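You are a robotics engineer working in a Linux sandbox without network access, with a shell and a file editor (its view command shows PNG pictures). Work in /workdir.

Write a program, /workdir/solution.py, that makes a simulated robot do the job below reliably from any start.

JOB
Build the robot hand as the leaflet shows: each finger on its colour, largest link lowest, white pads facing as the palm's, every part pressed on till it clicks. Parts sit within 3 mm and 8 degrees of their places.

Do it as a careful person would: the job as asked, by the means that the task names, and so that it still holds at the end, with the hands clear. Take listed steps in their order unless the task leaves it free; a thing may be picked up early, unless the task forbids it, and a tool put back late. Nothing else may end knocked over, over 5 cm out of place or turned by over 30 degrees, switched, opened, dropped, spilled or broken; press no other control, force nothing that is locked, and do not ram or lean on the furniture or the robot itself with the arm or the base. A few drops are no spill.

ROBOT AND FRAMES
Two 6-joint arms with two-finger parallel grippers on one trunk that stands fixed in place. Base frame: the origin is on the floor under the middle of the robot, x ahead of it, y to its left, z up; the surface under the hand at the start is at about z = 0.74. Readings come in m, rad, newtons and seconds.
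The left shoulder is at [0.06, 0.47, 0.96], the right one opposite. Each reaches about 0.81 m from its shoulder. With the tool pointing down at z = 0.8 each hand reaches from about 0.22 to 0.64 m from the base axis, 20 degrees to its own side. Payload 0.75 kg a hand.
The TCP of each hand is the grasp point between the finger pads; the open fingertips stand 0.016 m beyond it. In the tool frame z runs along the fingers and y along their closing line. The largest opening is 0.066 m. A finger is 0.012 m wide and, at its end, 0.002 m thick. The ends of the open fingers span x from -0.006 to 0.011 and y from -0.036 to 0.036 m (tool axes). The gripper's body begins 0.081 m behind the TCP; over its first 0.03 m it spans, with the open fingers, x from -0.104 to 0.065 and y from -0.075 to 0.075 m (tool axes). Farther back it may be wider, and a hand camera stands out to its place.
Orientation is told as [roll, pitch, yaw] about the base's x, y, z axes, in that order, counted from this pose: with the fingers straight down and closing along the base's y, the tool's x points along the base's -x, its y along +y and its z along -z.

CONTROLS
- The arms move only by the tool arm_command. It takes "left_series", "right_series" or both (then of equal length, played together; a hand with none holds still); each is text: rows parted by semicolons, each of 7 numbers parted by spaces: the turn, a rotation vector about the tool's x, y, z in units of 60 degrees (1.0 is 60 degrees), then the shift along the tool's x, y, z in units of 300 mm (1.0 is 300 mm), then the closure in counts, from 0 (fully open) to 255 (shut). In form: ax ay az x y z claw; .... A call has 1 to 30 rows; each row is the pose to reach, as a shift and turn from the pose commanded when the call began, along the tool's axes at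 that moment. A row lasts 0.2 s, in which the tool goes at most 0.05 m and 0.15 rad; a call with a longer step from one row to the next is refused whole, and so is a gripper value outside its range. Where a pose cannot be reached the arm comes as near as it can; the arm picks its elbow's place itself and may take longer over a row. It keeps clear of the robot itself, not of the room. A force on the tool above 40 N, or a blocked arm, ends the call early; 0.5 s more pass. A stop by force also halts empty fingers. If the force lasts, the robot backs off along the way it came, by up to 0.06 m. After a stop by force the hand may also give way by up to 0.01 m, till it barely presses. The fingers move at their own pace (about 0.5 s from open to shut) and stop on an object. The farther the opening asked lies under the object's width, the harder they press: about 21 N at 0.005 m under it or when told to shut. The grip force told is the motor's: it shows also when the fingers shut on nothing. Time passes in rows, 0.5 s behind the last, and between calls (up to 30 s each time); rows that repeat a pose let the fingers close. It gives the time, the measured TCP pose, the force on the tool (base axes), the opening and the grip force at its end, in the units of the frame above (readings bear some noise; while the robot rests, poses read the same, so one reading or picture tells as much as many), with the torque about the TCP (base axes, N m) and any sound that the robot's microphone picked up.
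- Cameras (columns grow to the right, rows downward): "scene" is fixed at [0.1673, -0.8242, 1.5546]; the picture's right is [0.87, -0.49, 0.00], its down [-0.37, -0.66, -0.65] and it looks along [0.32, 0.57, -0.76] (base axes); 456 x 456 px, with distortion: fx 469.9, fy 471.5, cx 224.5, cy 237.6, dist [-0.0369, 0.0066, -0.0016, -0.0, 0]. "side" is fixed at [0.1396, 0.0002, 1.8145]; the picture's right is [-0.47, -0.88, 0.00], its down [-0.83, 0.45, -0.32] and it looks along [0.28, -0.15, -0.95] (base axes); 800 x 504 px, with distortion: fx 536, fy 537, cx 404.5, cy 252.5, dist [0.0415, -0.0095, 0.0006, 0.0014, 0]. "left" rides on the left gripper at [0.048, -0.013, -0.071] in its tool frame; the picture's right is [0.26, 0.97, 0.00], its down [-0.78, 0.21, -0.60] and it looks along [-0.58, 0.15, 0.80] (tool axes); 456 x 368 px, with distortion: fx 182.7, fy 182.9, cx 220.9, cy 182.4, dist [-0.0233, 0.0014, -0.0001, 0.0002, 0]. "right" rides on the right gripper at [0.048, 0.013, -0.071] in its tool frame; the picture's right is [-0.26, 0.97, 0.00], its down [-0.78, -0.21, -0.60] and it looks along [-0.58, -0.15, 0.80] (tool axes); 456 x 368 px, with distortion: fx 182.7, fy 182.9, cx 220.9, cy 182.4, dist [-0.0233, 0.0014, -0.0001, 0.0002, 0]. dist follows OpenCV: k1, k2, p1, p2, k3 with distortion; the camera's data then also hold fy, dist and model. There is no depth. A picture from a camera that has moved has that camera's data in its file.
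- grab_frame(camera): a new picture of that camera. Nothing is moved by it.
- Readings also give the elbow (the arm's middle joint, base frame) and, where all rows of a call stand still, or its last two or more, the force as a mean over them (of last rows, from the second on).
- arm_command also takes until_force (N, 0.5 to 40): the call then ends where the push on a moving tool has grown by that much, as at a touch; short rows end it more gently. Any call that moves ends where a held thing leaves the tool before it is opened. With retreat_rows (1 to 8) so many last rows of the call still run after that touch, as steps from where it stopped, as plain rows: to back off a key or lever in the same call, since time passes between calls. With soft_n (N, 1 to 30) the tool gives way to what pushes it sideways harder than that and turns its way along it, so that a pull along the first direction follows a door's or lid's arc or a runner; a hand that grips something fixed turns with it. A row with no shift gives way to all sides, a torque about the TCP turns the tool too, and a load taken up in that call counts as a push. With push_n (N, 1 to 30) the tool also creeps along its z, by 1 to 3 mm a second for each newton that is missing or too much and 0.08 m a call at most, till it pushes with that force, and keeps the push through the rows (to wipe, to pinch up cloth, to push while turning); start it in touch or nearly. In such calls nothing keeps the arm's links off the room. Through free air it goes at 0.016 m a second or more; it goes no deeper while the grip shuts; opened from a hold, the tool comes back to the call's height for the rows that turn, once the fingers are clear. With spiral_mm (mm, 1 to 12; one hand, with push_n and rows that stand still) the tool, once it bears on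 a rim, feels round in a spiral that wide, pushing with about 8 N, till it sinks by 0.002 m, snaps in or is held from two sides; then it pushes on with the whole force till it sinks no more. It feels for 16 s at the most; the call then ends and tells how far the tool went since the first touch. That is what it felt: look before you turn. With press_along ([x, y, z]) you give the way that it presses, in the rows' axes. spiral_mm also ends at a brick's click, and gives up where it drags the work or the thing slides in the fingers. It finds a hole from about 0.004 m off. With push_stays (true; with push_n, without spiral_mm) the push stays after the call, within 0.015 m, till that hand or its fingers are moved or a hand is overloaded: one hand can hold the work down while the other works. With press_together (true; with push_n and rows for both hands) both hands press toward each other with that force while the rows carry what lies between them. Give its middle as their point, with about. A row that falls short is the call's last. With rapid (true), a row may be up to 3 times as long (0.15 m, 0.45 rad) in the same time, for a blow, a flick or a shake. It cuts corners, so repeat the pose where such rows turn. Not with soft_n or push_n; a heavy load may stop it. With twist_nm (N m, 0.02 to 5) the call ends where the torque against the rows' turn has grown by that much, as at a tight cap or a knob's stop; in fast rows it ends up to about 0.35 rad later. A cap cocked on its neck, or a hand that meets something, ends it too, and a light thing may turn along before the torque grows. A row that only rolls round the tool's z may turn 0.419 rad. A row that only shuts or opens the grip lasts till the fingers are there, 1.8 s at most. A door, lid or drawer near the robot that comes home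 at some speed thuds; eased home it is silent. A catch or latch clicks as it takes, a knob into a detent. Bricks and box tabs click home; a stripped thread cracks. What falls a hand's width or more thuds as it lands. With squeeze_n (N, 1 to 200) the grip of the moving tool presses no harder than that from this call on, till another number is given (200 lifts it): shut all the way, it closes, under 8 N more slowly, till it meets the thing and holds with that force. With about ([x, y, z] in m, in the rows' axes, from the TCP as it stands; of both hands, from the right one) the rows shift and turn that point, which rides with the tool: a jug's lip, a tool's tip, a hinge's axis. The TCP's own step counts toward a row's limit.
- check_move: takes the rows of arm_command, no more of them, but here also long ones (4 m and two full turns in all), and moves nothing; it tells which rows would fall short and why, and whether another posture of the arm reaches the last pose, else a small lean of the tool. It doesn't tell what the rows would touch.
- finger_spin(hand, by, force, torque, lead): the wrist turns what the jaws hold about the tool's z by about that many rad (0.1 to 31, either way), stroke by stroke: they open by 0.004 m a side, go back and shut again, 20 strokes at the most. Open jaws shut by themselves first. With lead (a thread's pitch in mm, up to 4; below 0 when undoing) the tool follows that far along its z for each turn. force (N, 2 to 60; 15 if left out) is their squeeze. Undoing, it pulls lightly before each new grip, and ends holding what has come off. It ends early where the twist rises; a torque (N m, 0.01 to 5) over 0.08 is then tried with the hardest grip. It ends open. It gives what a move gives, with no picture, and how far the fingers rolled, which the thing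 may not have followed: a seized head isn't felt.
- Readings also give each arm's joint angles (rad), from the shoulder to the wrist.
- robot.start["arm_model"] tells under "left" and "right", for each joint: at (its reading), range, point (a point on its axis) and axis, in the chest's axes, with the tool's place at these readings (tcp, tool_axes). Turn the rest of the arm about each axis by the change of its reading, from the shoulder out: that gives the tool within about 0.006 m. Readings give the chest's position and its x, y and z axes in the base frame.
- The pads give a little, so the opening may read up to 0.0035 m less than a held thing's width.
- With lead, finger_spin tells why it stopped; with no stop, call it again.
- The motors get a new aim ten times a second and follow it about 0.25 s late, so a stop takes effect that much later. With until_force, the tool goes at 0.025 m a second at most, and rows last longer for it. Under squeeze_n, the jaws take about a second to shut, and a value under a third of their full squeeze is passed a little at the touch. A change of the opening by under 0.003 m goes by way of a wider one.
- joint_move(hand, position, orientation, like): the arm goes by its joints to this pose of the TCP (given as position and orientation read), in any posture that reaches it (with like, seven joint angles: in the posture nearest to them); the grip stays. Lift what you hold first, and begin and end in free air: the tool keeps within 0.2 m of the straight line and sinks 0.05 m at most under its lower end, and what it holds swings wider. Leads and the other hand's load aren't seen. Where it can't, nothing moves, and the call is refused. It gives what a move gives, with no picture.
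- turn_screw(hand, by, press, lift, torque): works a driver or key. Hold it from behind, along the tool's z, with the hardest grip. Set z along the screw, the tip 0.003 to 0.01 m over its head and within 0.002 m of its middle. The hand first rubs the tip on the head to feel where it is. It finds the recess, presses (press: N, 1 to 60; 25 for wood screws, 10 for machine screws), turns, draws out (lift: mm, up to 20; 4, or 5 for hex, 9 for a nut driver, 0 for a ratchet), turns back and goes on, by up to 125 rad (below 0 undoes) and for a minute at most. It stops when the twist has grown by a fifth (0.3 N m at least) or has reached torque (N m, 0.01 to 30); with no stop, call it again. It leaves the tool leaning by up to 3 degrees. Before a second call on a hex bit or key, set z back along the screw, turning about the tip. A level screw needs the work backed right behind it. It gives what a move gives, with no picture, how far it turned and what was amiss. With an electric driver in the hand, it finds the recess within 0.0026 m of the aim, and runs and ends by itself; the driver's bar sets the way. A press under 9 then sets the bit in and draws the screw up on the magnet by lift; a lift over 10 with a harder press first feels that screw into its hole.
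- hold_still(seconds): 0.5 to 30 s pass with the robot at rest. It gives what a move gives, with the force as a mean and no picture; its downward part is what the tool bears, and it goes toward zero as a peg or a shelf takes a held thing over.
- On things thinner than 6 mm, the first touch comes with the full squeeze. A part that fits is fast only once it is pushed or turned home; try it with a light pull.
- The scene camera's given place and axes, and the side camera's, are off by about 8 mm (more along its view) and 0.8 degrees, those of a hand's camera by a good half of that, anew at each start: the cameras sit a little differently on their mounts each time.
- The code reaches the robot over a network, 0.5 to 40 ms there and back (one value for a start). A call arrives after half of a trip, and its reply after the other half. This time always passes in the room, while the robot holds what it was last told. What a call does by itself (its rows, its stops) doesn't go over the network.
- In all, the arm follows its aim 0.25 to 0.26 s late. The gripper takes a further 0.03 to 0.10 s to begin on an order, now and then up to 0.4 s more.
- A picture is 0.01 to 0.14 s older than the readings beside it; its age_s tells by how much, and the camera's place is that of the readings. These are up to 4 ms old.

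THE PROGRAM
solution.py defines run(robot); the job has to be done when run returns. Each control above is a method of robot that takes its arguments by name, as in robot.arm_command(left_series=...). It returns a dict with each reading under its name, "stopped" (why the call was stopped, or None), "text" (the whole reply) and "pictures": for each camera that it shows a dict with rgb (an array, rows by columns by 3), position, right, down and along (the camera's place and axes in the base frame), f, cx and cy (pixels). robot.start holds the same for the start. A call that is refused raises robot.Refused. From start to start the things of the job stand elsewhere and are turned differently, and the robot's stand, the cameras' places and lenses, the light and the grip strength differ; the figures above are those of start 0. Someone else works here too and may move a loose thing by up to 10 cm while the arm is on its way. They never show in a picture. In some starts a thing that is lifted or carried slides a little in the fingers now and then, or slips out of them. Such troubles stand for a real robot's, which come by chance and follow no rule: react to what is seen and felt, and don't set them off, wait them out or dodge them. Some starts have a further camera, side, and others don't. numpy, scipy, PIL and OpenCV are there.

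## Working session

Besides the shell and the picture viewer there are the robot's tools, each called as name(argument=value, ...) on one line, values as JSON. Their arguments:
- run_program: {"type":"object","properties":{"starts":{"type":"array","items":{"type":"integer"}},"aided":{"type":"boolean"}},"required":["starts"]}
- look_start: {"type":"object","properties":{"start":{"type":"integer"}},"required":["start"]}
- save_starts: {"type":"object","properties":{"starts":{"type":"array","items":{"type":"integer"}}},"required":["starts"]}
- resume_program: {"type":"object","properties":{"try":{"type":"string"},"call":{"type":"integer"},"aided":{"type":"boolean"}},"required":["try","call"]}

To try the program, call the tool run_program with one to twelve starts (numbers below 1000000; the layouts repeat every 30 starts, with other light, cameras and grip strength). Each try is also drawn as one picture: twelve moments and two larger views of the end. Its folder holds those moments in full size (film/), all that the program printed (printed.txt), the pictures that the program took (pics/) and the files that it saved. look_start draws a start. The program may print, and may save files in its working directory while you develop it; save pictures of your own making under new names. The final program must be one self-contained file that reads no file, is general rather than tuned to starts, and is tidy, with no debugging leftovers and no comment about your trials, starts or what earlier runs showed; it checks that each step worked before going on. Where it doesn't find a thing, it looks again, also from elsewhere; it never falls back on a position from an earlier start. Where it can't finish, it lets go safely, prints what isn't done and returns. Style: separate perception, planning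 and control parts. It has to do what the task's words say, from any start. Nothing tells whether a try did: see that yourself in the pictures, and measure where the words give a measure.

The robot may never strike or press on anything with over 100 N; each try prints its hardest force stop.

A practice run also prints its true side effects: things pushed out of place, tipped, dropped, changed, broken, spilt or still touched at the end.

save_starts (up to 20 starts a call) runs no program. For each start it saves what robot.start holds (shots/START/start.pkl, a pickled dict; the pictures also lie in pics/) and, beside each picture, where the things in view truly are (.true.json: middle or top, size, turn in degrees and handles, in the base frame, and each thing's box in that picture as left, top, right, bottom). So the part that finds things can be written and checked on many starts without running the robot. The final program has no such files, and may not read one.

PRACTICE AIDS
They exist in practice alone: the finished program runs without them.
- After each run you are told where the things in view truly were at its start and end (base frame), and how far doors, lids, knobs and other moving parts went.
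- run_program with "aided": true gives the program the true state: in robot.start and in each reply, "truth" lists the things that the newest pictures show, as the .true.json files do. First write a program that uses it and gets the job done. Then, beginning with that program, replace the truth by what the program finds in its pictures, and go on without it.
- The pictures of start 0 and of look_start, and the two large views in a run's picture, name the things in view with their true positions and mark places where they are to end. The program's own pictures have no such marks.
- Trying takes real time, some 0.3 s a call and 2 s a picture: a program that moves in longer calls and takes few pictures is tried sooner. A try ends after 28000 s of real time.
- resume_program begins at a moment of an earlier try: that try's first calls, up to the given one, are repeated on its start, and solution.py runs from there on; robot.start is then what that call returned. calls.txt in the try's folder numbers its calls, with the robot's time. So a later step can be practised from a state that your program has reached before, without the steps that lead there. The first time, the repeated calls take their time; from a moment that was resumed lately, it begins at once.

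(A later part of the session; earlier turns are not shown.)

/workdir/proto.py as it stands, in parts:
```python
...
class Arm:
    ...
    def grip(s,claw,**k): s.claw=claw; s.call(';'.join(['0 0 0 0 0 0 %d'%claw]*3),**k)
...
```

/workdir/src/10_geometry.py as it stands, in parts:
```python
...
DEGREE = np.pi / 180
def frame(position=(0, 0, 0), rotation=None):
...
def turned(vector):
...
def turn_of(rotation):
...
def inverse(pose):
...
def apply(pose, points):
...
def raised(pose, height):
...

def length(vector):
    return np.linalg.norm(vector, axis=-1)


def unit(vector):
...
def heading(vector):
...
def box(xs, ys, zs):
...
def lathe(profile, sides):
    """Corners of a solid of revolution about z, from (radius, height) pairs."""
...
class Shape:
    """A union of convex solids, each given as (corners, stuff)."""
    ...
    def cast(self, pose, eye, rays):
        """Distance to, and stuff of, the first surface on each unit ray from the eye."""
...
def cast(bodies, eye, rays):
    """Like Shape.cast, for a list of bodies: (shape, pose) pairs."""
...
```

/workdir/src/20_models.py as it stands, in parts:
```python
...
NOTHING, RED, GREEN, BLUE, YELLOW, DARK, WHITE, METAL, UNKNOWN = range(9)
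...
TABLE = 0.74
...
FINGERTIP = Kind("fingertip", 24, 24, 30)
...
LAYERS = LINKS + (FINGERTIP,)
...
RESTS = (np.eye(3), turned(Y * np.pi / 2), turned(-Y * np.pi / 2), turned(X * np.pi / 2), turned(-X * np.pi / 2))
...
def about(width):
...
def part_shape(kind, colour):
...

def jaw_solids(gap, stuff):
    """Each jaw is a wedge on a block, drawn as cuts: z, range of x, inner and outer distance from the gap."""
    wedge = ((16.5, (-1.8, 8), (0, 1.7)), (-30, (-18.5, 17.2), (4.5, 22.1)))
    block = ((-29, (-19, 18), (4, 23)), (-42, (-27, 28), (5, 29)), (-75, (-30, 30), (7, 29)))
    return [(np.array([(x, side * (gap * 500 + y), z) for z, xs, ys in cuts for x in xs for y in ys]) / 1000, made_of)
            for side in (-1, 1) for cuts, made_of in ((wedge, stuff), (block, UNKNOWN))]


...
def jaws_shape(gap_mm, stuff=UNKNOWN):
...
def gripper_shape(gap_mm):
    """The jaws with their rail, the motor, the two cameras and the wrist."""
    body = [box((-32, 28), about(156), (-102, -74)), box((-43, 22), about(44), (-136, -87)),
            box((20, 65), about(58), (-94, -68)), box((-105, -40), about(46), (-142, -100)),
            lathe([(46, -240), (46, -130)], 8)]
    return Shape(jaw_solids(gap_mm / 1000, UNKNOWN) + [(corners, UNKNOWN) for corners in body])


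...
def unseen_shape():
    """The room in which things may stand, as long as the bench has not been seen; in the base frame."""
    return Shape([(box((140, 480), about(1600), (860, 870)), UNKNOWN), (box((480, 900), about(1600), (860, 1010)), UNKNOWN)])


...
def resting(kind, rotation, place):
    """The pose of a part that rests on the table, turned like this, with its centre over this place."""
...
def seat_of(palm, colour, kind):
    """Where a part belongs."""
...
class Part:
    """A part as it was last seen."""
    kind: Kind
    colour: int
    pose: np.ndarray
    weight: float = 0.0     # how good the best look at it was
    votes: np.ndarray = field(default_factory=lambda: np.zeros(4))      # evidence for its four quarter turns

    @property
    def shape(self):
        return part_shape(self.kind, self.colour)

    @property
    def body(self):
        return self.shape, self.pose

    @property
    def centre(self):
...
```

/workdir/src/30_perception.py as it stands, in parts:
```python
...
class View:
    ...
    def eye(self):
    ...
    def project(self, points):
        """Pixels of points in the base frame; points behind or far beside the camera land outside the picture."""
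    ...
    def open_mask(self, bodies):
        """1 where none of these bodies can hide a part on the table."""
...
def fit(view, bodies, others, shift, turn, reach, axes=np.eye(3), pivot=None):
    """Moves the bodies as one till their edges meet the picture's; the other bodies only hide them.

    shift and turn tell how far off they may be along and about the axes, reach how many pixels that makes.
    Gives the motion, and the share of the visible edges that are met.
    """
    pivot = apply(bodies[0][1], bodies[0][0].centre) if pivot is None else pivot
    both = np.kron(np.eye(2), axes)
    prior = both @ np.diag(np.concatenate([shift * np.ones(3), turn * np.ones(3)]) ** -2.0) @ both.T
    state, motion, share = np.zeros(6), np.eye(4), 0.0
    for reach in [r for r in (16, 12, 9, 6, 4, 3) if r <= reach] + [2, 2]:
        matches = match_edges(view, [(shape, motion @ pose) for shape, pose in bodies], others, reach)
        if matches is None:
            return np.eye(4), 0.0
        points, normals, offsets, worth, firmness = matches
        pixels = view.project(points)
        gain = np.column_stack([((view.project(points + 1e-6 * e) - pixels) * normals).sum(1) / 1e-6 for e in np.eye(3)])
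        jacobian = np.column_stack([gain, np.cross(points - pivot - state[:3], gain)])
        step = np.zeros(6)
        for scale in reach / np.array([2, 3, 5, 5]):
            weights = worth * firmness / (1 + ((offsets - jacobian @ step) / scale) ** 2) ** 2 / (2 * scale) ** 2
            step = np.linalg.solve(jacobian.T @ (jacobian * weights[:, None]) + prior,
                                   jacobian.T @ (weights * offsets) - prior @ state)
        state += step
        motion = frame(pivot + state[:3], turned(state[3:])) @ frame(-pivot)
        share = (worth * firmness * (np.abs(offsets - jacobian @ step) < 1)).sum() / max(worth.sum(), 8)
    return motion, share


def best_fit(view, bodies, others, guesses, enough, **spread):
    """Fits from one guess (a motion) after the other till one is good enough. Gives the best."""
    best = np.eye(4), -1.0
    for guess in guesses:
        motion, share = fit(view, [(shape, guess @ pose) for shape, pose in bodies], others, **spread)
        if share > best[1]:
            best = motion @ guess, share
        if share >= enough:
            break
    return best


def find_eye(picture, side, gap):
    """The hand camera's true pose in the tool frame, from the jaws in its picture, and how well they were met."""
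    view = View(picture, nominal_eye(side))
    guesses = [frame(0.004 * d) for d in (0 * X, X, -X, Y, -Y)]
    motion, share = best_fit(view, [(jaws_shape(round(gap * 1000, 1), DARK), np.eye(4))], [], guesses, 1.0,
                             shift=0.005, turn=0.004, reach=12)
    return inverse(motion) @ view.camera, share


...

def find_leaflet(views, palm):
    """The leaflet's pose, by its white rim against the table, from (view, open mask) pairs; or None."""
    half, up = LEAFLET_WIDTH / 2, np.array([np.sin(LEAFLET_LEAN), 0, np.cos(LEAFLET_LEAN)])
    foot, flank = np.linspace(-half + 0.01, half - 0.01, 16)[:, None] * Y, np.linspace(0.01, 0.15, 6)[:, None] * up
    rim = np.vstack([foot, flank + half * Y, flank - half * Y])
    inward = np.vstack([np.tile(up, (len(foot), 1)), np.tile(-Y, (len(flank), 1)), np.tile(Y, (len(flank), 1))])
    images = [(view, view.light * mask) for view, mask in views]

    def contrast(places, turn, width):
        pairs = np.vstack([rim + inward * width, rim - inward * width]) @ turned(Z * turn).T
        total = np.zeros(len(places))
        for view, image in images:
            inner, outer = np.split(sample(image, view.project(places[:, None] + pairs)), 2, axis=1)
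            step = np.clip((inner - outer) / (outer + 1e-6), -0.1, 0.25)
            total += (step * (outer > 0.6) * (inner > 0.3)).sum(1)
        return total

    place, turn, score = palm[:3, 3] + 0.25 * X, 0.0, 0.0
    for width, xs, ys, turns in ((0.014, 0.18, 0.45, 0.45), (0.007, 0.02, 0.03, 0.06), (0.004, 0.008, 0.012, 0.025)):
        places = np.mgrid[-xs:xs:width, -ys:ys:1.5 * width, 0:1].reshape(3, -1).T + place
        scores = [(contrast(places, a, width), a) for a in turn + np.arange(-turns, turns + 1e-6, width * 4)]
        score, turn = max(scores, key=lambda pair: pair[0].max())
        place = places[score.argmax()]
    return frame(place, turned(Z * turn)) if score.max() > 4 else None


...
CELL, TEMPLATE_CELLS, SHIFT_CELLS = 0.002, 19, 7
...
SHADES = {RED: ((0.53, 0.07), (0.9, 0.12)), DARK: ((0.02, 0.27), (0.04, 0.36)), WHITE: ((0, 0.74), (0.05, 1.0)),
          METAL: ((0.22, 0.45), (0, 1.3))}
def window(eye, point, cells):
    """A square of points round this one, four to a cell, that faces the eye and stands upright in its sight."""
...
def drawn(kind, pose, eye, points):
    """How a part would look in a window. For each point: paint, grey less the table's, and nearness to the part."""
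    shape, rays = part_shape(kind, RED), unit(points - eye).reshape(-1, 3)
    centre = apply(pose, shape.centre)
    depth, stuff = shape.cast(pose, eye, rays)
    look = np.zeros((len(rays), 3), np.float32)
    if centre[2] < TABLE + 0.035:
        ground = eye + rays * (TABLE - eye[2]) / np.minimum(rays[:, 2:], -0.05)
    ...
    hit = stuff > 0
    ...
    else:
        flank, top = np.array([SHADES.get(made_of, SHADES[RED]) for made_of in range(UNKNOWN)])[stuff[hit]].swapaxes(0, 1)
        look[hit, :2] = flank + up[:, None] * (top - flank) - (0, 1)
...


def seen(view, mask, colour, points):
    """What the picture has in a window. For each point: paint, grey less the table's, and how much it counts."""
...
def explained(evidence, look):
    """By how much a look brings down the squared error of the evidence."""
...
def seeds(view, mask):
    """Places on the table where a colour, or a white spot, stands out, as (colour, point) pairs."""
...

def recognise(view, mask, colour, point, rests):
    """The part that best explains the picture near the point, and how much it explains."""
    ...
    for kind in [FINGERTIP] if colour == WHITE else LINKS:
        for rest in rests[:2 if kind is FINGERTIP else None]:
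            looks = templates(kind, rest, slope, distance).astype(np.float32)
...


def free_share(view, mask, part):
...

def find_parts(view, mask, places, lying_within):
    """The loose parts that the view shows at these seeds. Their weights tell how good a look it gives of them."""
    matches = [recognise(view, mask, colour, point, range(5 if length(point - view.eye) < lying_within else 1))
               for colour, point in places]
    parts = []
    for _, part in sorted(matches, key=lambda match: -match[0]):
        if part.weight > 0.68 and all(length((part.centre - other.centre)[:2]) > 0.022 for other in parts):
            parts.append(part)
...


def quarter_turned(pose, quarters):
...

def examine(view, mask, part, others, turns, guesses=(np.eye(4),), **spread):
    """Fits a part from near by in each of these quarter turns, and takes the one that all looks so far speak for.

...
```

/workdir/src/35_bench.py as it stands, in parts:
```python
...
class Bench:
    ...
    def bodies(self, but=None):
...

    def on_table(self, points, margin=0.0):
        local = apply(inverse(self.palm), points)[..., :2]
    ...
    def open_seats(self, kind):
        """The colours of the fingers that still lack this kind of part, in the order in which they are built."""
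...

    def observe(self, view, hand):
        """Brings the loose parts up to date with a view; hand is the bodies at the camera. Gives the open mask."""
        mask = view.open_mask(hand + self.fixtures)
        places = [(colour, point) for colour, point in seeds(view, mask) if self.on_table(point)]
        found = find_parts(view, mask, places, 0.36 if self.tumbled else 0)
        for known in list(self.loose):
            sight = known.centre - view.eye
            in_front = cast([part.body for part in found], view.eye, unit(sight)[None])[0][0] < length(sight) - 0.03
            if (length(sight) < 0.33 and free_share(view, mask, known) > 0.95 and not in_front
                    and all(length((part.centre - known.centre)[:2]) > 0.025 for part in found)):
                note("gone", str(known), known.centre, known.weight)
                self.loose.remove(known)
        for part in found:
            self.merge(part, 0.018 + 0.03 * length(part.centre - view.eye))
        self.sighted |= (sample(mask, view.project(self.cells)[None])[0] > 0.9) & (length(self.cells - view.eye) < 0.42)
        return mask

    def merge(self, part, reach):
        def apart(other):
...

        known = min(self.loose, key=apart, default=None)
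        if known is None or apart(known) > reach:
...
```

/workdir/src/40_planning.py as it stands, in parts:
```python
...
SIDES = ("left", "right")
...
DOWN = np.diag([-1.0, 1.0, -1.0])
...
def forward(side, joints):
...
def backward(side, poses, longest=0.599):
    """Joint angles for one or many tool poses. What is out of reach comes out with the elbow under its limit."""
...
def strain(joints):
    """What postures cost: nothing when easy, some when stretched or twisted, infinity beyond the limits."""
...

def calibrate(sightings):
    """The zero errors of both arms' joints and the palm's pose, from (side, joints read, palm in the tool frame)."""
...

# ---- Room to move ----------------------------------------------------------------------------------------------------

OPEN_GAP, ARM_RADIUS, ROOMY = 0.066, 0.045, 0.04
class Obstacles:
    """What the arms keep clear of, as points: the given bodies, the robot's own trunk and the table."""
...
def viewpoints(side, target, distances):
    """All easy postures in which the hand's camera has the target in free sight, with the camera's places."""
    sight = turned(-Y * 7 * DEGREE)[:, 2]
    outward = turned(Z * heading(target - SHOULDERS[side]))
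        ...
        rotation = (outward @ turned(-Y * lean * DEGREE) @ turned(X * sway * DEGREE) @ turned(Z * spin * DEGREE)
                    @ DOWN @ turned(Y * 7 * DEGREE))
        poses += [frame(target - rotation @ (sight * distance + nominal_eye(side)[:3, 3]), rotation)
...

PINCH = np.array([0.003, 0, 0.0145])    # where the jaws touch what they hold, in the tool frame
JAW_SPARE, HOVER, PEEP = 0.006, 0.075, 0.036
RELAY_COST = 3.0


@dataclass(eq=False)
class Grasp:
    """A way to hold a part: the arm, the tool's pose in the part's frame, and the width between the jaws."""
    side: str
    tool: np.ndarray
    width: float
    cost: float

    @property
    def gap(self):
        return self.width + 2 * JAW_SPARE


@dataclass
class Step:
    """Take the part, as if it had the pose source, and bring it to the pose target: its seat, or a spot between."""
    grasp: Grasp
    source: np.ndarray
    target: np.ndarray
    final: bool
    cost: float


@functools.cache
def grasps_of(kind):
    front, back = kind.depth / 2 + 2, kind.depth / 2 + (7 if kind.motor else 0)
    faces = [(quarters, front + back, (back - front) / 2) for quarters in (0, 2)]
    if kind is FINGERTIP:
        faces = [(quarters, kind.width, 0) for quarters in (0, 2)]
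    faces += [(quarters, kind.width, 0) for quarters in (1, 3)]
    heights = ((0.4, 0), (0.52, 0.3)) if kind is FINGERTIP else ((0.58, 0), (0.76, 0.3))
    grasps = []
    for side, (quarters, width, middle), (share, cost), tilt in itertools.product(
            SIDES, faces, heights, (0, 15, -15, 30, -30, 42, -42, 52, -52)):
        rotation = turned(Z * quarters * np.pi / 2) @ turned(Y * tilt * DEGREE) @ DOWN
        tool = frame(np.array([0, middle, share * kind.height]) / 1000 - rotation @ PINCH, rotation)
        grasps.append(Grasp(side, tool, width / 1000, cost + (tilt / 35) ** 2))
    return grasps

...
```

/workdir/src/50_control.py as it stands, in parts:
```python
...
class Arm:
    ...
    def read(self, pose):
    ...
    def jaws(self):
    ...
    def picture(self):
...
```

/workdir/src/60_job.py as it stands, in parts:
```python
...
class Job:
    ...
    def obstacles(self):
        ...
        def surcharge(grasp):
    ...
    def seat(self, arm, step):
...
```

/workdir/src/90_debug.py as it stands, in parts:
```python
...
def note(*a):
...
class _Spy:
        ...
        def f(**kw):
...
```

View /tmp/s.png

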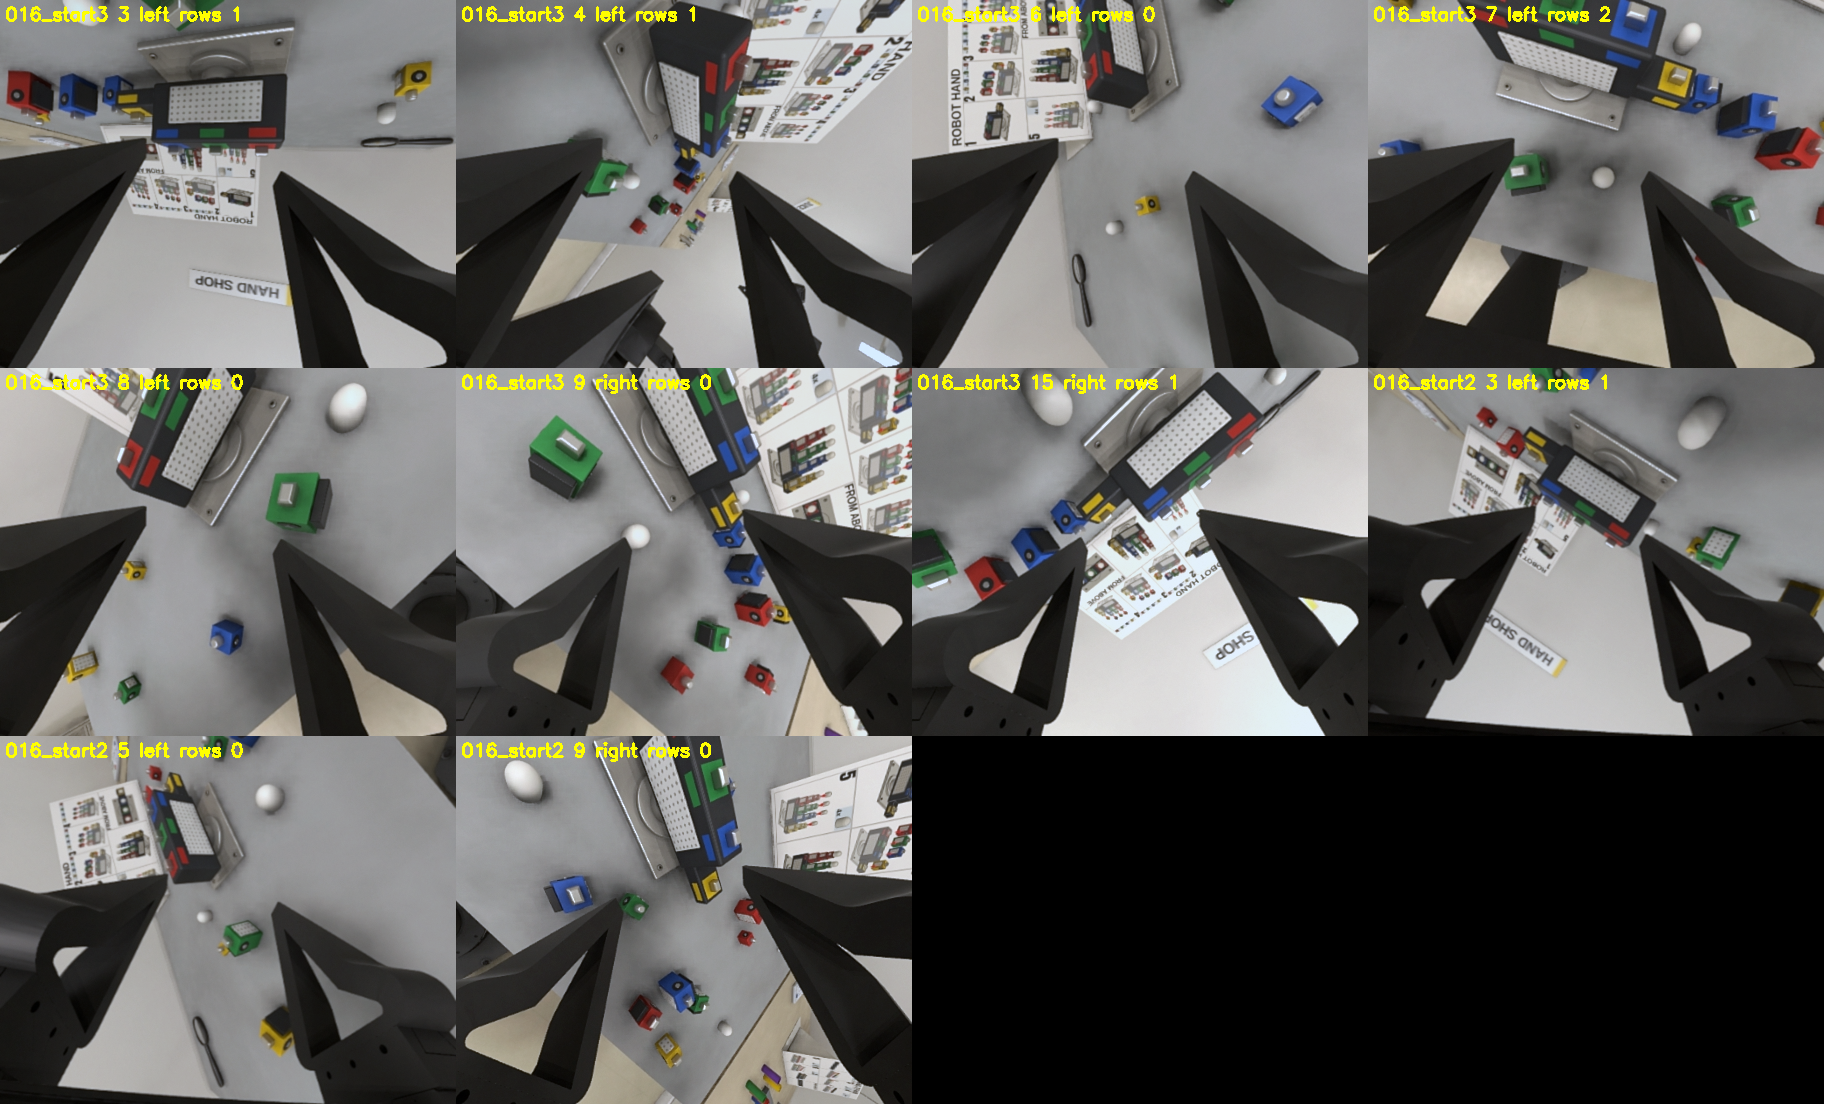

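```bash
cd /workdir && cp -r src /tmp/src_016 && python - <<'EOF'
def sub(s,a,b,n=1):
    assert s.count(a)>=1,a
    return s.replace(a,b) if n==0 else s.replace(a,b,n)
def between(s,a,b,new):
    i=s.index(a); j=s.index(b,i) if b else len(s); return s[:i]+new+s[j:]

# ---------------- geometry / models
p='src/10_geometry.py'; s=open(p).read()
s=sub(s,'''def length(vector):''','''def turned_about(point, vector):
    return frame(point, turned(vector)) @ frame(-point)


def length(vector):''')
open(p,'w').write(s)

p='src/20_models.py'; s=open(p).read()
s=between(s,'    body = [box((-32, 28), about(156)','    return Shape(jaw_solids(gap_mm / 1000, UNKNOWN) + [(corners','''    rail = np.vstack([box(about(42), about(153), [-79]), box(about(58), about(153), [-102])])
    camera = np.vstack([box([x], about(56), [z]) for x, z in ((20, -92), (20, -80), (55, -68), (65, -82), (50, -94))])
    body = [rail, camera, box((-43, 22), about(44), (-136, -87)), box((-105, -40), about(46), (-142, -100)),
            lathe([(44, -240), (44, -130)], 8)]
''')
s=sub(s,'''    return Shape([(box((140, 480), about(1600), (860, 870)), UNKNOWN), (box((480, 900), about(1600), (860, 1010)), UNKNOWN)])''',
'''    near, far = box((140, 480), about(1600), (860, 870)), box((480, 900), about(1600), (860, 1010))
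    return Shape([(near, UNKNOWN), (far, UNKNOWN)])''')
s=sub(s,'''      # evidence for its four quarter turns
''','''      # evidence for its four quarter turns
    doubtful: bool = False  # it may rest otherwise than it seems
    studied: bool = False   # it has been looked at from two sides since it came to rest here
''')
s=sub(s,'''def jaw_solids(gap, stuff):''','''PINCH = np.array([0.003, 0, 0.0145])    # where the jaws touch what they hold, in the tool frame


def jaw_solids(gap, stuff):''')
open(p,'w').write(s)

# ---------------- perception
p='src/30_perception.py'; s=open(p).read()
s=sub(s,'''        if share > best[1]:
            best = motion @ guess, share
        if share >= enough:
            break
    return best
''','''        if share > best[1] + 0.02:
            best = motion @ guess, share
        if share >= enough:
            break
    return best


def shifts(distance):
    """Guesses for a body that stands where it is believed to, or this far beside."""
    return [frame(distance * way) for way in (0 * Z, X, -X, Y, -Y)]
''')
s=sub(s,'''    guesses = [frame(0.004 * d) for d in (0 * X, X, -X, Y, -Y)]
    motion, share = best_fit(view, [(jaws_shape(round(gap * 1000, 1), DARK), np.eye(4))], [], guesses, 1.0,''',
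'''    motion, share = best_fit(view, [(jaws_shape(round(gap * 1000, 1), DARK), np.eye(4))], [], shifts(0.004), 1.0,''')
s=sub(s,'''def find_leaflet(views, palm):''','''def find_assembly(view, assembly, hand, point, distance=0.007):
    """The motion that takes the palm and its parts to where this view has them, and the share of their edges met."""
    return best_fit(view, assembly, hand, shifts(distance), 0.85, shift=distance, turn=2 * distance, reach=9,
                    pivot=point)


def find_leaflet(views, palm):''')
s=sub(s,'''def find_parts(view, mask, places, lying_within):
    """The loose parts that the view shows at these seeds. Their weights tell how good a look it gives of them."""
    matches = [recognise(view, mask, colour, point, range(5 if length(point - view.eye) < lying_within else 1))
               for colour, point in places]
''','''def find_parts(view, mask, places, lying_within):
    """The loose parts that the view shows at these seeds. Their weights tell how good a look it gives of them."""
    matches = [recognise(view, mask, colour, point, [0]) for colour, point in places]
    for i, (colour, point) in enumerate(places):
        if matches[i][1].weight < 0.88 and length(point - view.eye) < lying_within:
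            matches[i] = recognise(view, mask, colour, point, rests_of(colour))
''')
s=sub(s,"for rest in rests[:2 if kind is FINGERTIP else None]:","for rest in rests:")
s=sub(s,'''def recognise(view, mask, colour, point, rests):''','''def rests_of(colour):
    return range(2 if colour == WHITE else len(RESTS))


def recognise(view, mask, colour, point, rests):''')
s=between(s,'def examine(view',None,'''def fit_resting(view, mask, part, pose, others):
    """Fits a part on the table from near by. Gives its pose, the share of its edges met, and how much it explains."""
    motion, share = best_fit(view, [(part.shape, pose)], others, shifts(0.005), 0.6, shift=(0.004, 0.004, 0.002),
                             turn=(0.005, 0.005, 0.12), reach=4)
    points = window(view.eye, part.centre, TEMPLATE_CELLS + 3)
    gain = explained(seen(view, mask, part.colour, points), drawn(part.kind, motion @ pose, view.eye, points)) / 4
    return motion @ pose, share, gain


def examine(view, mask, part, others):
    """Fits a part from near by, in the quarter turn that all looks so far speak for. Gives the share of edges met."""
    part.pose, share, gain = fit_resting(view, mask, part, part.pose, others)
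    if part.upright and part.kind is not FINGERTIP:
        fits = [(part.pose, share, gain)]
        fits += [fit_resting(view, mask, part, quarter_turned(part.pose, quarters), others) for quarters in (1, 2, 3)]
        gains = np.array([gain for _, _, gain in fits])
        note("examine", str(part), part.votes, gains - gains.max(), np.array([100 * f[1] for f in fits]))
        votes = np.maximum(part.votes, -50) + np.maximum(gains - gains.max(), -40)
        best = votes.argmax()
        (part.pose, share, _), part.votes = fits[best], np.roll(votes - votes[best], -best)
    return share


def identify(looks, part):
    """Settles what a part is and how it rests, from close looks: (view, open mask, other bodies) triples."""
    options = []
    for (view, mask, _), rest in itertools.product(looks, rests_of(part.colour)):
        option, total = recognise(view, mask, part.colour, part.centre, [rest])[1], 0
        for its_view, its_mask, others in looks:
            pose, _, gain = fit_resting(its_view, its_mask, option, option.pose, others)
            total += gain
        options.append((total * (1 if rest == 0 else 0.98), option.kind, pose))
        note("  option", rest, str(option), float(total), round(np.degrees(heading(pose[:3, 2 if rest else 0]))))
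    _, part.kind, part.pose = max(options, key=lambda option: option[0])
    part.votes, part.doubtful, part.studied = np.zeros(4), False, True
    for view, mask, others in looks:
        examine(view, mask, part, others)


# ---- The part in the hand --------------------------------------------------------------------------------------------

SHRINK = 0.0012     # so much farther off than it is does a held part seem, for its rounded edges


def slides(tool, pose):
    """Ways in which a held part may have moved since it had this pose, the smallest first."""
    pinch, (x, y, z) = apply(tool, PINCH), tool[:3, :3].T
    face = max([*pose[:3, :3].T, *-pose[:3, :3].T], key=lambda normal: normal @ y)
    squared = turned_about(pinch, np.cross(face, y))
    ways = itertools.product((0, 1, -1, 2, -2), (0, 1, -1), (0, 1, -1, 2))
    return [np.eye(4)] + [frame(0.006 * (across * x + along * z)) @ turned_about(pinch, 0.25 * swing * y) @ squared
                          for swing, across, along in sorted(ways, key=length)]


def find_in_hand(view, jaws, body, others, askew):
    """The pose of the part between the jaws, and the share of its edges that are met."""
    (shape, pose), tool, wobble = body, jaws[1], 0.1 if askew else 0.02
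    motion, share = best_fit(view, [body], [jaws] + others, slides(tool, pose), 0.75, shift=(0.003, 0.0007, 0.003),
                             turn=(wobble, 0.05, wobble), reach=6, axes=tool[:3, :3], pivot=apply(tool, PINCH))
    return frame(SHRINK * unit(view.eye - apply(pose, shape.centre))) @ motion @ pose, share
''')
s=sub(s,'''        gain = np.column_stack([((view.project(points + 1e-6 * e) - pixels) * normals).sum(1) / 1e-6 for e in np.eye(3)])''',
'''        gain = ((view.project(points + 1e-6 * np.eye(3)[:, None]) - pixels) * normals).sum(2).T / 1e-6''')
s=sub(s,'''        flank, top = np.array([SHADES.get(made_of, SHADES[RED]) for made_of in range(UNKNOWN)])[stuff[hit]].swapaxes(0, 1)''',
'''        shades = np.array([SHADES.get(made_of, SHADES[RED]) for made_of in range(UNKNOWN)])
        flank, top = shades[stuff[hit]].swapaxes(0, 1)''')
open(p,'w').write(s)

# ---------------- bench
p='src/35_bench.py'; s=open(p).read()
s=sub(s,'''    def on_table(self''','''    def move_palm(self, palm):
        for part in self.seated:
            part.pose = palm @ inverse(self.palm) @ part.pose
        self.palm = palm

    def on_table(self''')
s=between(s,'    def observe(self','        self.sighted |=','''    def observe(self, view, hand):
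        """Brings the loose parts up to date with a view; hand is the bodies at the camera. Gives the open mask."""
        mask = view.open_mask(hand + self.fixtures)
        places = [(colour, point) for colour, point in seeds(view, mask) if self.on_table(point)]
        due = [part for part in self.loose
               if length(part.centre - view.eye) < 0.33 and free_share(view, mask, part) > 0.95]
        places += [(part.colour, part.centre) for part in due
                   if all(colour != part.colour or length(point - part.centre) > 0.015 for colour, point in places)]
        found = find_parts(view, mask, places, 0.36 if self.tumbled else 0)
        for known in due:
            sight = known.centre - view.eye
            covered = cast([part.body for part in found], view.eye, unit(sight)[None])[0][0] < length(sight) - 0.03
            if not covered and all(length((part.centre - known.centre)[:2]) > 0.025 for part in found):
                note("gone", str(known), 1000 * known.centre, known.weight)
                self.loose.remove(known)
        for part in found:
            self.merge(part, 0.018 + 0.03 * length(part.centre - view.eye))
''')
s=between(s,'        known = min(self.loose',None,'''        part.doubtful = self.tumbled
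        known = min(self.loose, key=apart, default=None)
        if known is None or apart(known) > reach:
            self.loose.append(part)
            return
        better, turn = part.weight > min(0.8 * known.weight, 12), heading(part.pose[:3, 0] @ known.pose[:3, :3])
        quarters = round(turn / (np.pi / 2))
        if (str(known) == str(part) and known.upright and part.upright and apart(known) < 0.008
                and (part.kind is FINGERTIP or abs(turn - quarters * np.pi / 2) < 25 * DEGREE)):
            votes = known.votes + np.roll(part.votes, quarters)
            if better:
                known.pose, known.weight = quarter_turned(part.pose, -quarters), part.weight
            best = votes.argmax()
            known.pose, known.votes = quarter_turned(known.pose, best), np.roll(votes - votes[best], -best)
        elif known.studied and known.colour == part.colour and length((part.centre - known.centre)[:2]) < 0.012:
            known.weight = max(known.weight, part.weight)
        elif better:
            vars(known).update(vars(part))
''')
open(p,'w').write(s)

# ---------------- planning
p='src/40_planning.py'; s=open(p).read()
s=between(s,'def calibrate(sightings)','# ---- Room to move','''@dataclass
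class Sighting:
    """The palm's pose in a hand camera's frame at these joint readings. It is surest at the point (palm frame)."""
    side: str
    reading: np.ndarray
    palm: np.ndarray
    point: np.ndarray


def calibrate(sightings, mounts):
    """The zero errors of the arms' joints, the cameras' poses in the tool frames and the palm's pose.

    mounts are the cameras' poses as the jaws told them, which leaves open how they are turned about the jaws' tips.
    """
    spreads = np.tile([0.03, 0.025, 0.025, 0.06, 0.05, 0.07] + [0.001] * 3 + [0.012] * 3, 2)

    def unpack(x):
        arms = dict(zip(SIDES, x[:24].reshape(2, 12)))
        eyes = {side: frame(its[6:9]) @ turned_about(PINCH, its[9:]) @ mounts[side] for side, its in arms.items()}
        return {side: its[:6] for side, its in arms.items()}, eyes, frame(x[24:27], turned(Z * x[27]))

    def misses(x):
        errors, eyes, palm = unpack(x)
        tools = np.array([forward(its.side, its.reading + errors[its.side]) for its in sightings])
        palms = tools @ [eyes[its.side] @ its.palm for its in sightings]
        return np.concatenate([x[:24] / spreads, [(x[26] - TABLE) / 0.001],
                               ((palms - palm) @ points)[:, :3].ravel() / 0.002,
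                               turn_of(palms[:, :3, :3] @ palm[:3, :3].T).ravel() / 0.012,
                               (tools - as_read)[:, :3, 3].ravel() / (0.004 * len(sightings) ** 0.5)])

    points = np.array([[*its.point, 1] for its in sightings])[..., None]
    as_read = np.array([forward(its.side, its.reading) for its in sightings])
    guess = as_read[0] @ mounts[sightings[0].side] @ sightings[0].palm
    start = np.concatenate([np.zeros(24), guess[:2, 3], [TABLE, heading(guess[:3, 0])]])
    return unpack(least_squares(misses, start, loss="soft_l1", f_scale=1.5, x_scale="jac", ftol=1e-4).x)


''')
s=s.replace('turned(-Y * 7 * DEGREE)[:, 2]','turned(-Y * 12 * DEGREE)[:, 2]').replace('@ DOWN @ turned(Y * 7 * DEGREE))','@ DOWN @ turned(Y * 12 * DEGREE))')
s=between(s,'PINCH = np.array',None,'''JAW_SPARE, HOVER, PEEP = 0.006, 0.075, 0.036
RELAY_COST, ASKEW_COST, LAST_RESORT = 3.0, 2.0, 10.0


@dataclass(eq=False)
class Grasp:
    """A way to hold a part: the arm, the tool's pose in the part's frame, and the part's width between the jaws."""
    side: str
    tool: np.ndarray
    width: float
    span: float             # what it takes up between the jaws, if they meet it askew
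    cost: float
    square: bool            # whether it is fit for pressing the part on

    @property
    def gap(self):
        return min(self.span + 2 * JAW_SPARE, OPEN_GAP)


@dataclass
class Step:
    """Take the part, as if it had the pose source, and bring it to the pose target: its seat, or a spot between."""
    grasp: Grasp
    source: np.ndarray
    target: np.ndarray
    final: bool
    cost: float


def grasp_on(kind, side, quarters, height, tilt, sway=0, twist=0):
    """The grasp on a pair of a part's faces, at this share of its height. The three angles are in degrees."""
    corners = part_shape(kind, RED).corners
    facing = turned(Z * quarters * np.pi / 2)
    extent = corners @ facing[:, 1]
    pinch = facing[:, 1] * (extent.max() + extent.min()) / 2 + Z * height * kind.height / 1000
    rotation = facing @ turned(Z * twist * DEGREE) @ turned(X * sway * DEGREE) @ turned(Y * tilt * DEGREE) @ DOWN
    square = sway == twist == 0 and abs(tilt) < 55
    cost = min(tilt / 35, 1.7, key=abs) ** 2 + (sway / 15) ** 2 + (twist / 20) ** 2 + (0 if square else ASKEW_COST)
    return Grasp(side, frame(pinch - rotation @ PINCH, rotation), np.ptp(extent),
                 2 * np.abs((corners - pinch) @ rotation[:, 1]).max(), cost + 0.3 * (height > 0.65), square)


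@functools.cache
def square_grasps(kind):
    heights = (0.4, 0.52) if kind is FINGERTIP else (0.58, 0.76)
    ways = itertools.product(SIDES, range(4), heights, (0, 15, -15, 30, -30, 42, -42, 52, -52))
    return [grasp_on(kind, *way) for way in ways]


@functools.cache
def askew_grasps(kind):
    """Grasps that will do to fetch a part out of a tight place, or to turn one that lies."""
    tilts = [sign * tilt for tilt in (10, 22, 33, 42, 47, 52, 57, 72, 90) for sign in (1, -1)]
    ways = itertools.product(SIDES, range(4), [0.5 if kind is FINGERTIP else 0.64], tilts, (0, 12, -12, 20, -20),
                             (0, 14, -14))
    return [grasp_on(kind, *way) for way in ways]


def grasp_in_hand(planned, kind, held):
    """The grasp that has come of a planned one, the part having this pose in the tool frame."""
    tool = inverse(held)
    pinch = apply(tool, PINCH) * 1000
    highest = 0.62 if kind is FINGERTIP else 0.9
    square = (planned.square and length(pinch[:2]) < 0.25 * kind.width and 0.25 < pinch[2] / kind.height < highest
              and abs(tool[2, 1]) < 0.1 and tool[2, 2] < -0.5)
    return dataclasses.replace(planned, tool=tool, square=square)


def has_slid(planned, actual):
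    slide = inverse(planned.tool) @ actual.tool
    return length(apply(slide, PINCH) - PINCH) > 0.005 or length(turn_of(slide[:3, :3])) > 7 * DEGREE


def hovering(grip):
    """The tool's pose over a grip, from which the camera has the part in its picture."""
    return raised(grip, HOVER - 0.035 * max(-grip[2, 0], 0))


def alike(kind, pose):
    """The poses that are as good as this one."""
    turns = (0, 30, 60) if kind is FINGERTIP else (0,)
    return np.array([pose @ frame(rotation=turned(Z * turn * DEGREE)) for turn in turns])


class Stances:
    """What it costs to hold a part at each of some poses with each grasp. Clearance is checked only when it matters.

    Without obstacles, all are free.
    """

    def __init__(self, grasps, poses, obstacles=None, lift=HOVER):
        self.grasps, self.poses, self.obstacles, self.lift = grasps, poses, obstacles, lift
        self.costs = np.zeros((len(grasps), len(poses)))
        self.checked = np.full(self.costs.shape, obstacles is None)
        for side in {grasp.side for grasp in grasps if obstacles}:
            its = [i for i, grasp in enumerate(grasps) if grasp.side == side]
            tools = poses @ np.array([grasps[i].tool for i in its])[:, None]
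            self.costs[its] = np.maximum(strain(backward(side, tools)), strain(backward(side, raised(tools, lift))))

    def charged(self, surcharge=lambda grasp: 0):
        """Adds what the grasps themselves cost."""
        self.costs += [[grasp.cost + surcharge(grasp)] for grasp in self.grasps]
        return self

    def holds(self, grasp, pose):
        """Whether the cost of this grasp at this pose (both by number) is final already; it is afterwards."""
        if self.checked[grasp, pose]:
            return True
        self.checked[grasp, pose] = True
        side, tool, gap = self.grasps[grasp].side, self.poses[pose] @ self.grasps[grasp].tool, self.grasps[grasp].gap
        room = ROOMY
        for height in (0, 0.02, 0.045, self.lift):
            room = min(room, self.obstacles.room(side, backward(side, raised(tool, height)), gap))
            if room < -0.001:
                self.costs[grasp, pose] = np.inf
                return False
        self.costs[grasp, pose] += 2.5 * max(1 - room / 0.011, 0) ** 2 + LAST_RESORT * (room < 0.002)
        return False

    def cheapest(self, count):
        """So many of the cheapest grasps that have room, with their costs."""
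        while True:
            best = [(grasp, self.costs[grasp].argmin()) for grasp in np.argsort(self.costs.min(1))[:count]]
            best = [which for which in best if np.isfinite(self.costs[which])]
            if all([self.holds(*which) for which in best]):
                return [(self.grasps[grasp], self.costs[grasp, pose]) for grasp, pose in best]


def best_step(sources, seats, spots=None, again=None):
    """The first step of the cheapest way to a seat, or None.

    With spots the way leads over one of them, where the part is taken up as again tells. Without again, the spot is
    one that is near to the seat.
    """
    while True:
        taking = sources.costs.min(1)[:, None]
        if spots is None:
            totals = taking + seats.costs
        elif again is None:
            totals = taking + spots.costs + 10 * length((spots.poses - seats.poses[0])[:, :2, 3]) + LAST_RESORT
        else:
            onward = again.costs + (seats.costs.min(1) + [grasp.cost for grasp in seats.grasps])[:, None]
            totals = taking + spots.costs + onward.min(0) + RELAY_COST
        if not np.isfinite(totals).any():
            return None
        grasp, target = np.unravel_index(totals.argmin(), totals.shape)
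        source = sources.costs[grasp].argmin()
        needs = [(sources, grasp, source), (spots or seats, grasp, target)]
        if again is not None:
            second = onward[:, target].argmin()
            needs += [(seats, second, seats.costs[second].argmin()), (again, second, target)]
        if all(stances.holds(*which) for stances, *which in needs):
            return Step(sources.grasps[grasp], sources.poses[source], (spots or seats).poses[target], spots is None,
                        totals[grasp, target])


def free_spots(bench, part, rotation):
    """Poses in which the part, turned like this but for its heading, could rest well apart from everything else."""
    places = np.mgrid[0.23:0.56:0.04, -0.36:0.37:0.04, TABLE:TABLE + 1].reshape(3, -1).T
    places = places[bench.on_table(places, 0.045)]
    others = Obstacles(bench.bodies()).trees[0]
    gaps = np.min([others.query(places + Z * height)[0] for height in (0.01, 0.04)], axis=0)
    places = places[gaps >= min(0.048, np.sort(gaps)[-10])]
    poses = [resting(part.kind, turned(Z * turn) @ rotation, np.zeros(2)) for turn in np.arange(12) * np.pi / 6]
    return np.array([frame(place * (1, 1, 0)) @ pose for place in places for pose in poses])


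def plan(bench, part, seat, surcharge, held=None, later=None):
    """The next step on the part's way to its seat, or None.

    surcharge gives an extra cost for a grasp; held is the grasp that holds the part already. With later, the
    obstacles at the time when its turn comes, the step only brings it to a spot from which it can be taken then.
    """
    now, built, squares = Obstacles(bench.bodies(but=part)), Obstacles(bench.fixtures), square_grasps(part.kind)
    poses, seats = alike(part.kind, part.pose), Stances(squares, alike(part.kind, seat), built, PEEP)

    def relays(sources, rotation, onward):
        places = free_spots(bench, part, rotation)
        spots = Stances(sources.grasps, places, now)
        again = spots if sources.grasps is squares and not later else Stances(squares, places, later or now)
        return best_step(sources, onward, spots, again) or best_step(sources, onward, spots)

    def options():
        """Ever more roundabout ways, each after the cost that a step must stay under for it not to be tried."""
        sources = Stances([held], poses) if held else Stances(squares, poses, now).charged(surcharge)
        if not later and (not held or held.square):
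            yield best_step(sources, Stances([held], seats.poses, built, PEEP) if held else seats), RELAY_COST
        yield relays(sources, RESTS[0], seats), LAST_RESORT
        if not held:
            grasps = Stances(askew_grasps(part.kind), poses, now).charged(surcharge).cheapest(24)
            sources = Stances([grasp for grasp, _ in grasps], poses, now).charged(surcharge)
            yield relays(sources, RESTS[0], seats), np.inf
        if held or not part.upright:
            rotation = DOWN @ held.tool[:3, :3].T if held else part.pose[:3, :3]
            yield relays(sources, rotation, Stances(squares, seats.poses)), np.inf

    best = None
    for step, enough in options():
        best = min(filter(None, (best, step)), key=lambda option: option.cost, default=None)
        if best and best.cost < enough:
            break
    return best


def obstacles_at_turn_of(bench, part):
    """The obstacles as they will be, at the worst, when this part's turn comes."""
    layer = LAYERS.index(part.kind)
    built = [(part_shape(kind, colour), seat_of(bench.palm, colour, kind)) for kind in LAYERS[:layer + 1]
             for colour in bench.open_seats(kind) if (kind, colour) != (part.kind, part.colour)]
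    waiting = [other.body for other in bench.loose if other is not part and LAYERS.index(other.kind) > layer]
    return Obstacles(bench.fixtures + built + waiting)


def taking_cost(part, obstacles, grasps):
    """What the easiest of these ways to take the part costs."""
    cheapest = Stances(grasps, alike(part.kind, part.pose), obstacles).charged().cheapest(1)
    return cheapest[0][1] if cheapest else np.inf


# ---- Feeling for the peg ---------------------------------------------------------------------------------------------

def next_aim(seen, tried):
    """Where the peg is likeliest to be caught, given where it was seen and the places where it was missed."""
    places = seen + np.mgrid[-0.006:0.0061:0.0005, -0.006:0.0061:0.0005, 0:1].reshape(3, -1).T
    odds = 1 / (1 + (length(places - seen) / 0.002) ** 2) ** 2.5

    def caught(offsets):
        return 1 / (1 + (length(offsets[..., :2]) / 0.0019) ** 8)

    for place in tried:
        odds *= 1 - 0.95 * caught(places - place)
    return places[(caught(places[:, None] - places) @ odds).argmax()]
''')
s=sub(s,"cost = min(tilt / 35, 1.7, key=abs) ** 2","cost = (min(abs(tilt), 60) / 35) ** 2")
s=sub(s,'''        """Ever more roundabout ways, each after the cost that a step must stay under for it not to be tried."""''','''        """Ever more roundabout steps, each with the cost under which no further one need be sought."""''')
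open(p,'w').write(s)
EOF
awk 'length>120{print FILENAME": "FNR}' src/[1-6]*.py
```

```text
src/50_control.py: 8
src/60_job.py: 120
src/60_job.py: 129
src/60_job.py: 163
src/60_job.py: 192
src/60_job.py: 227
```

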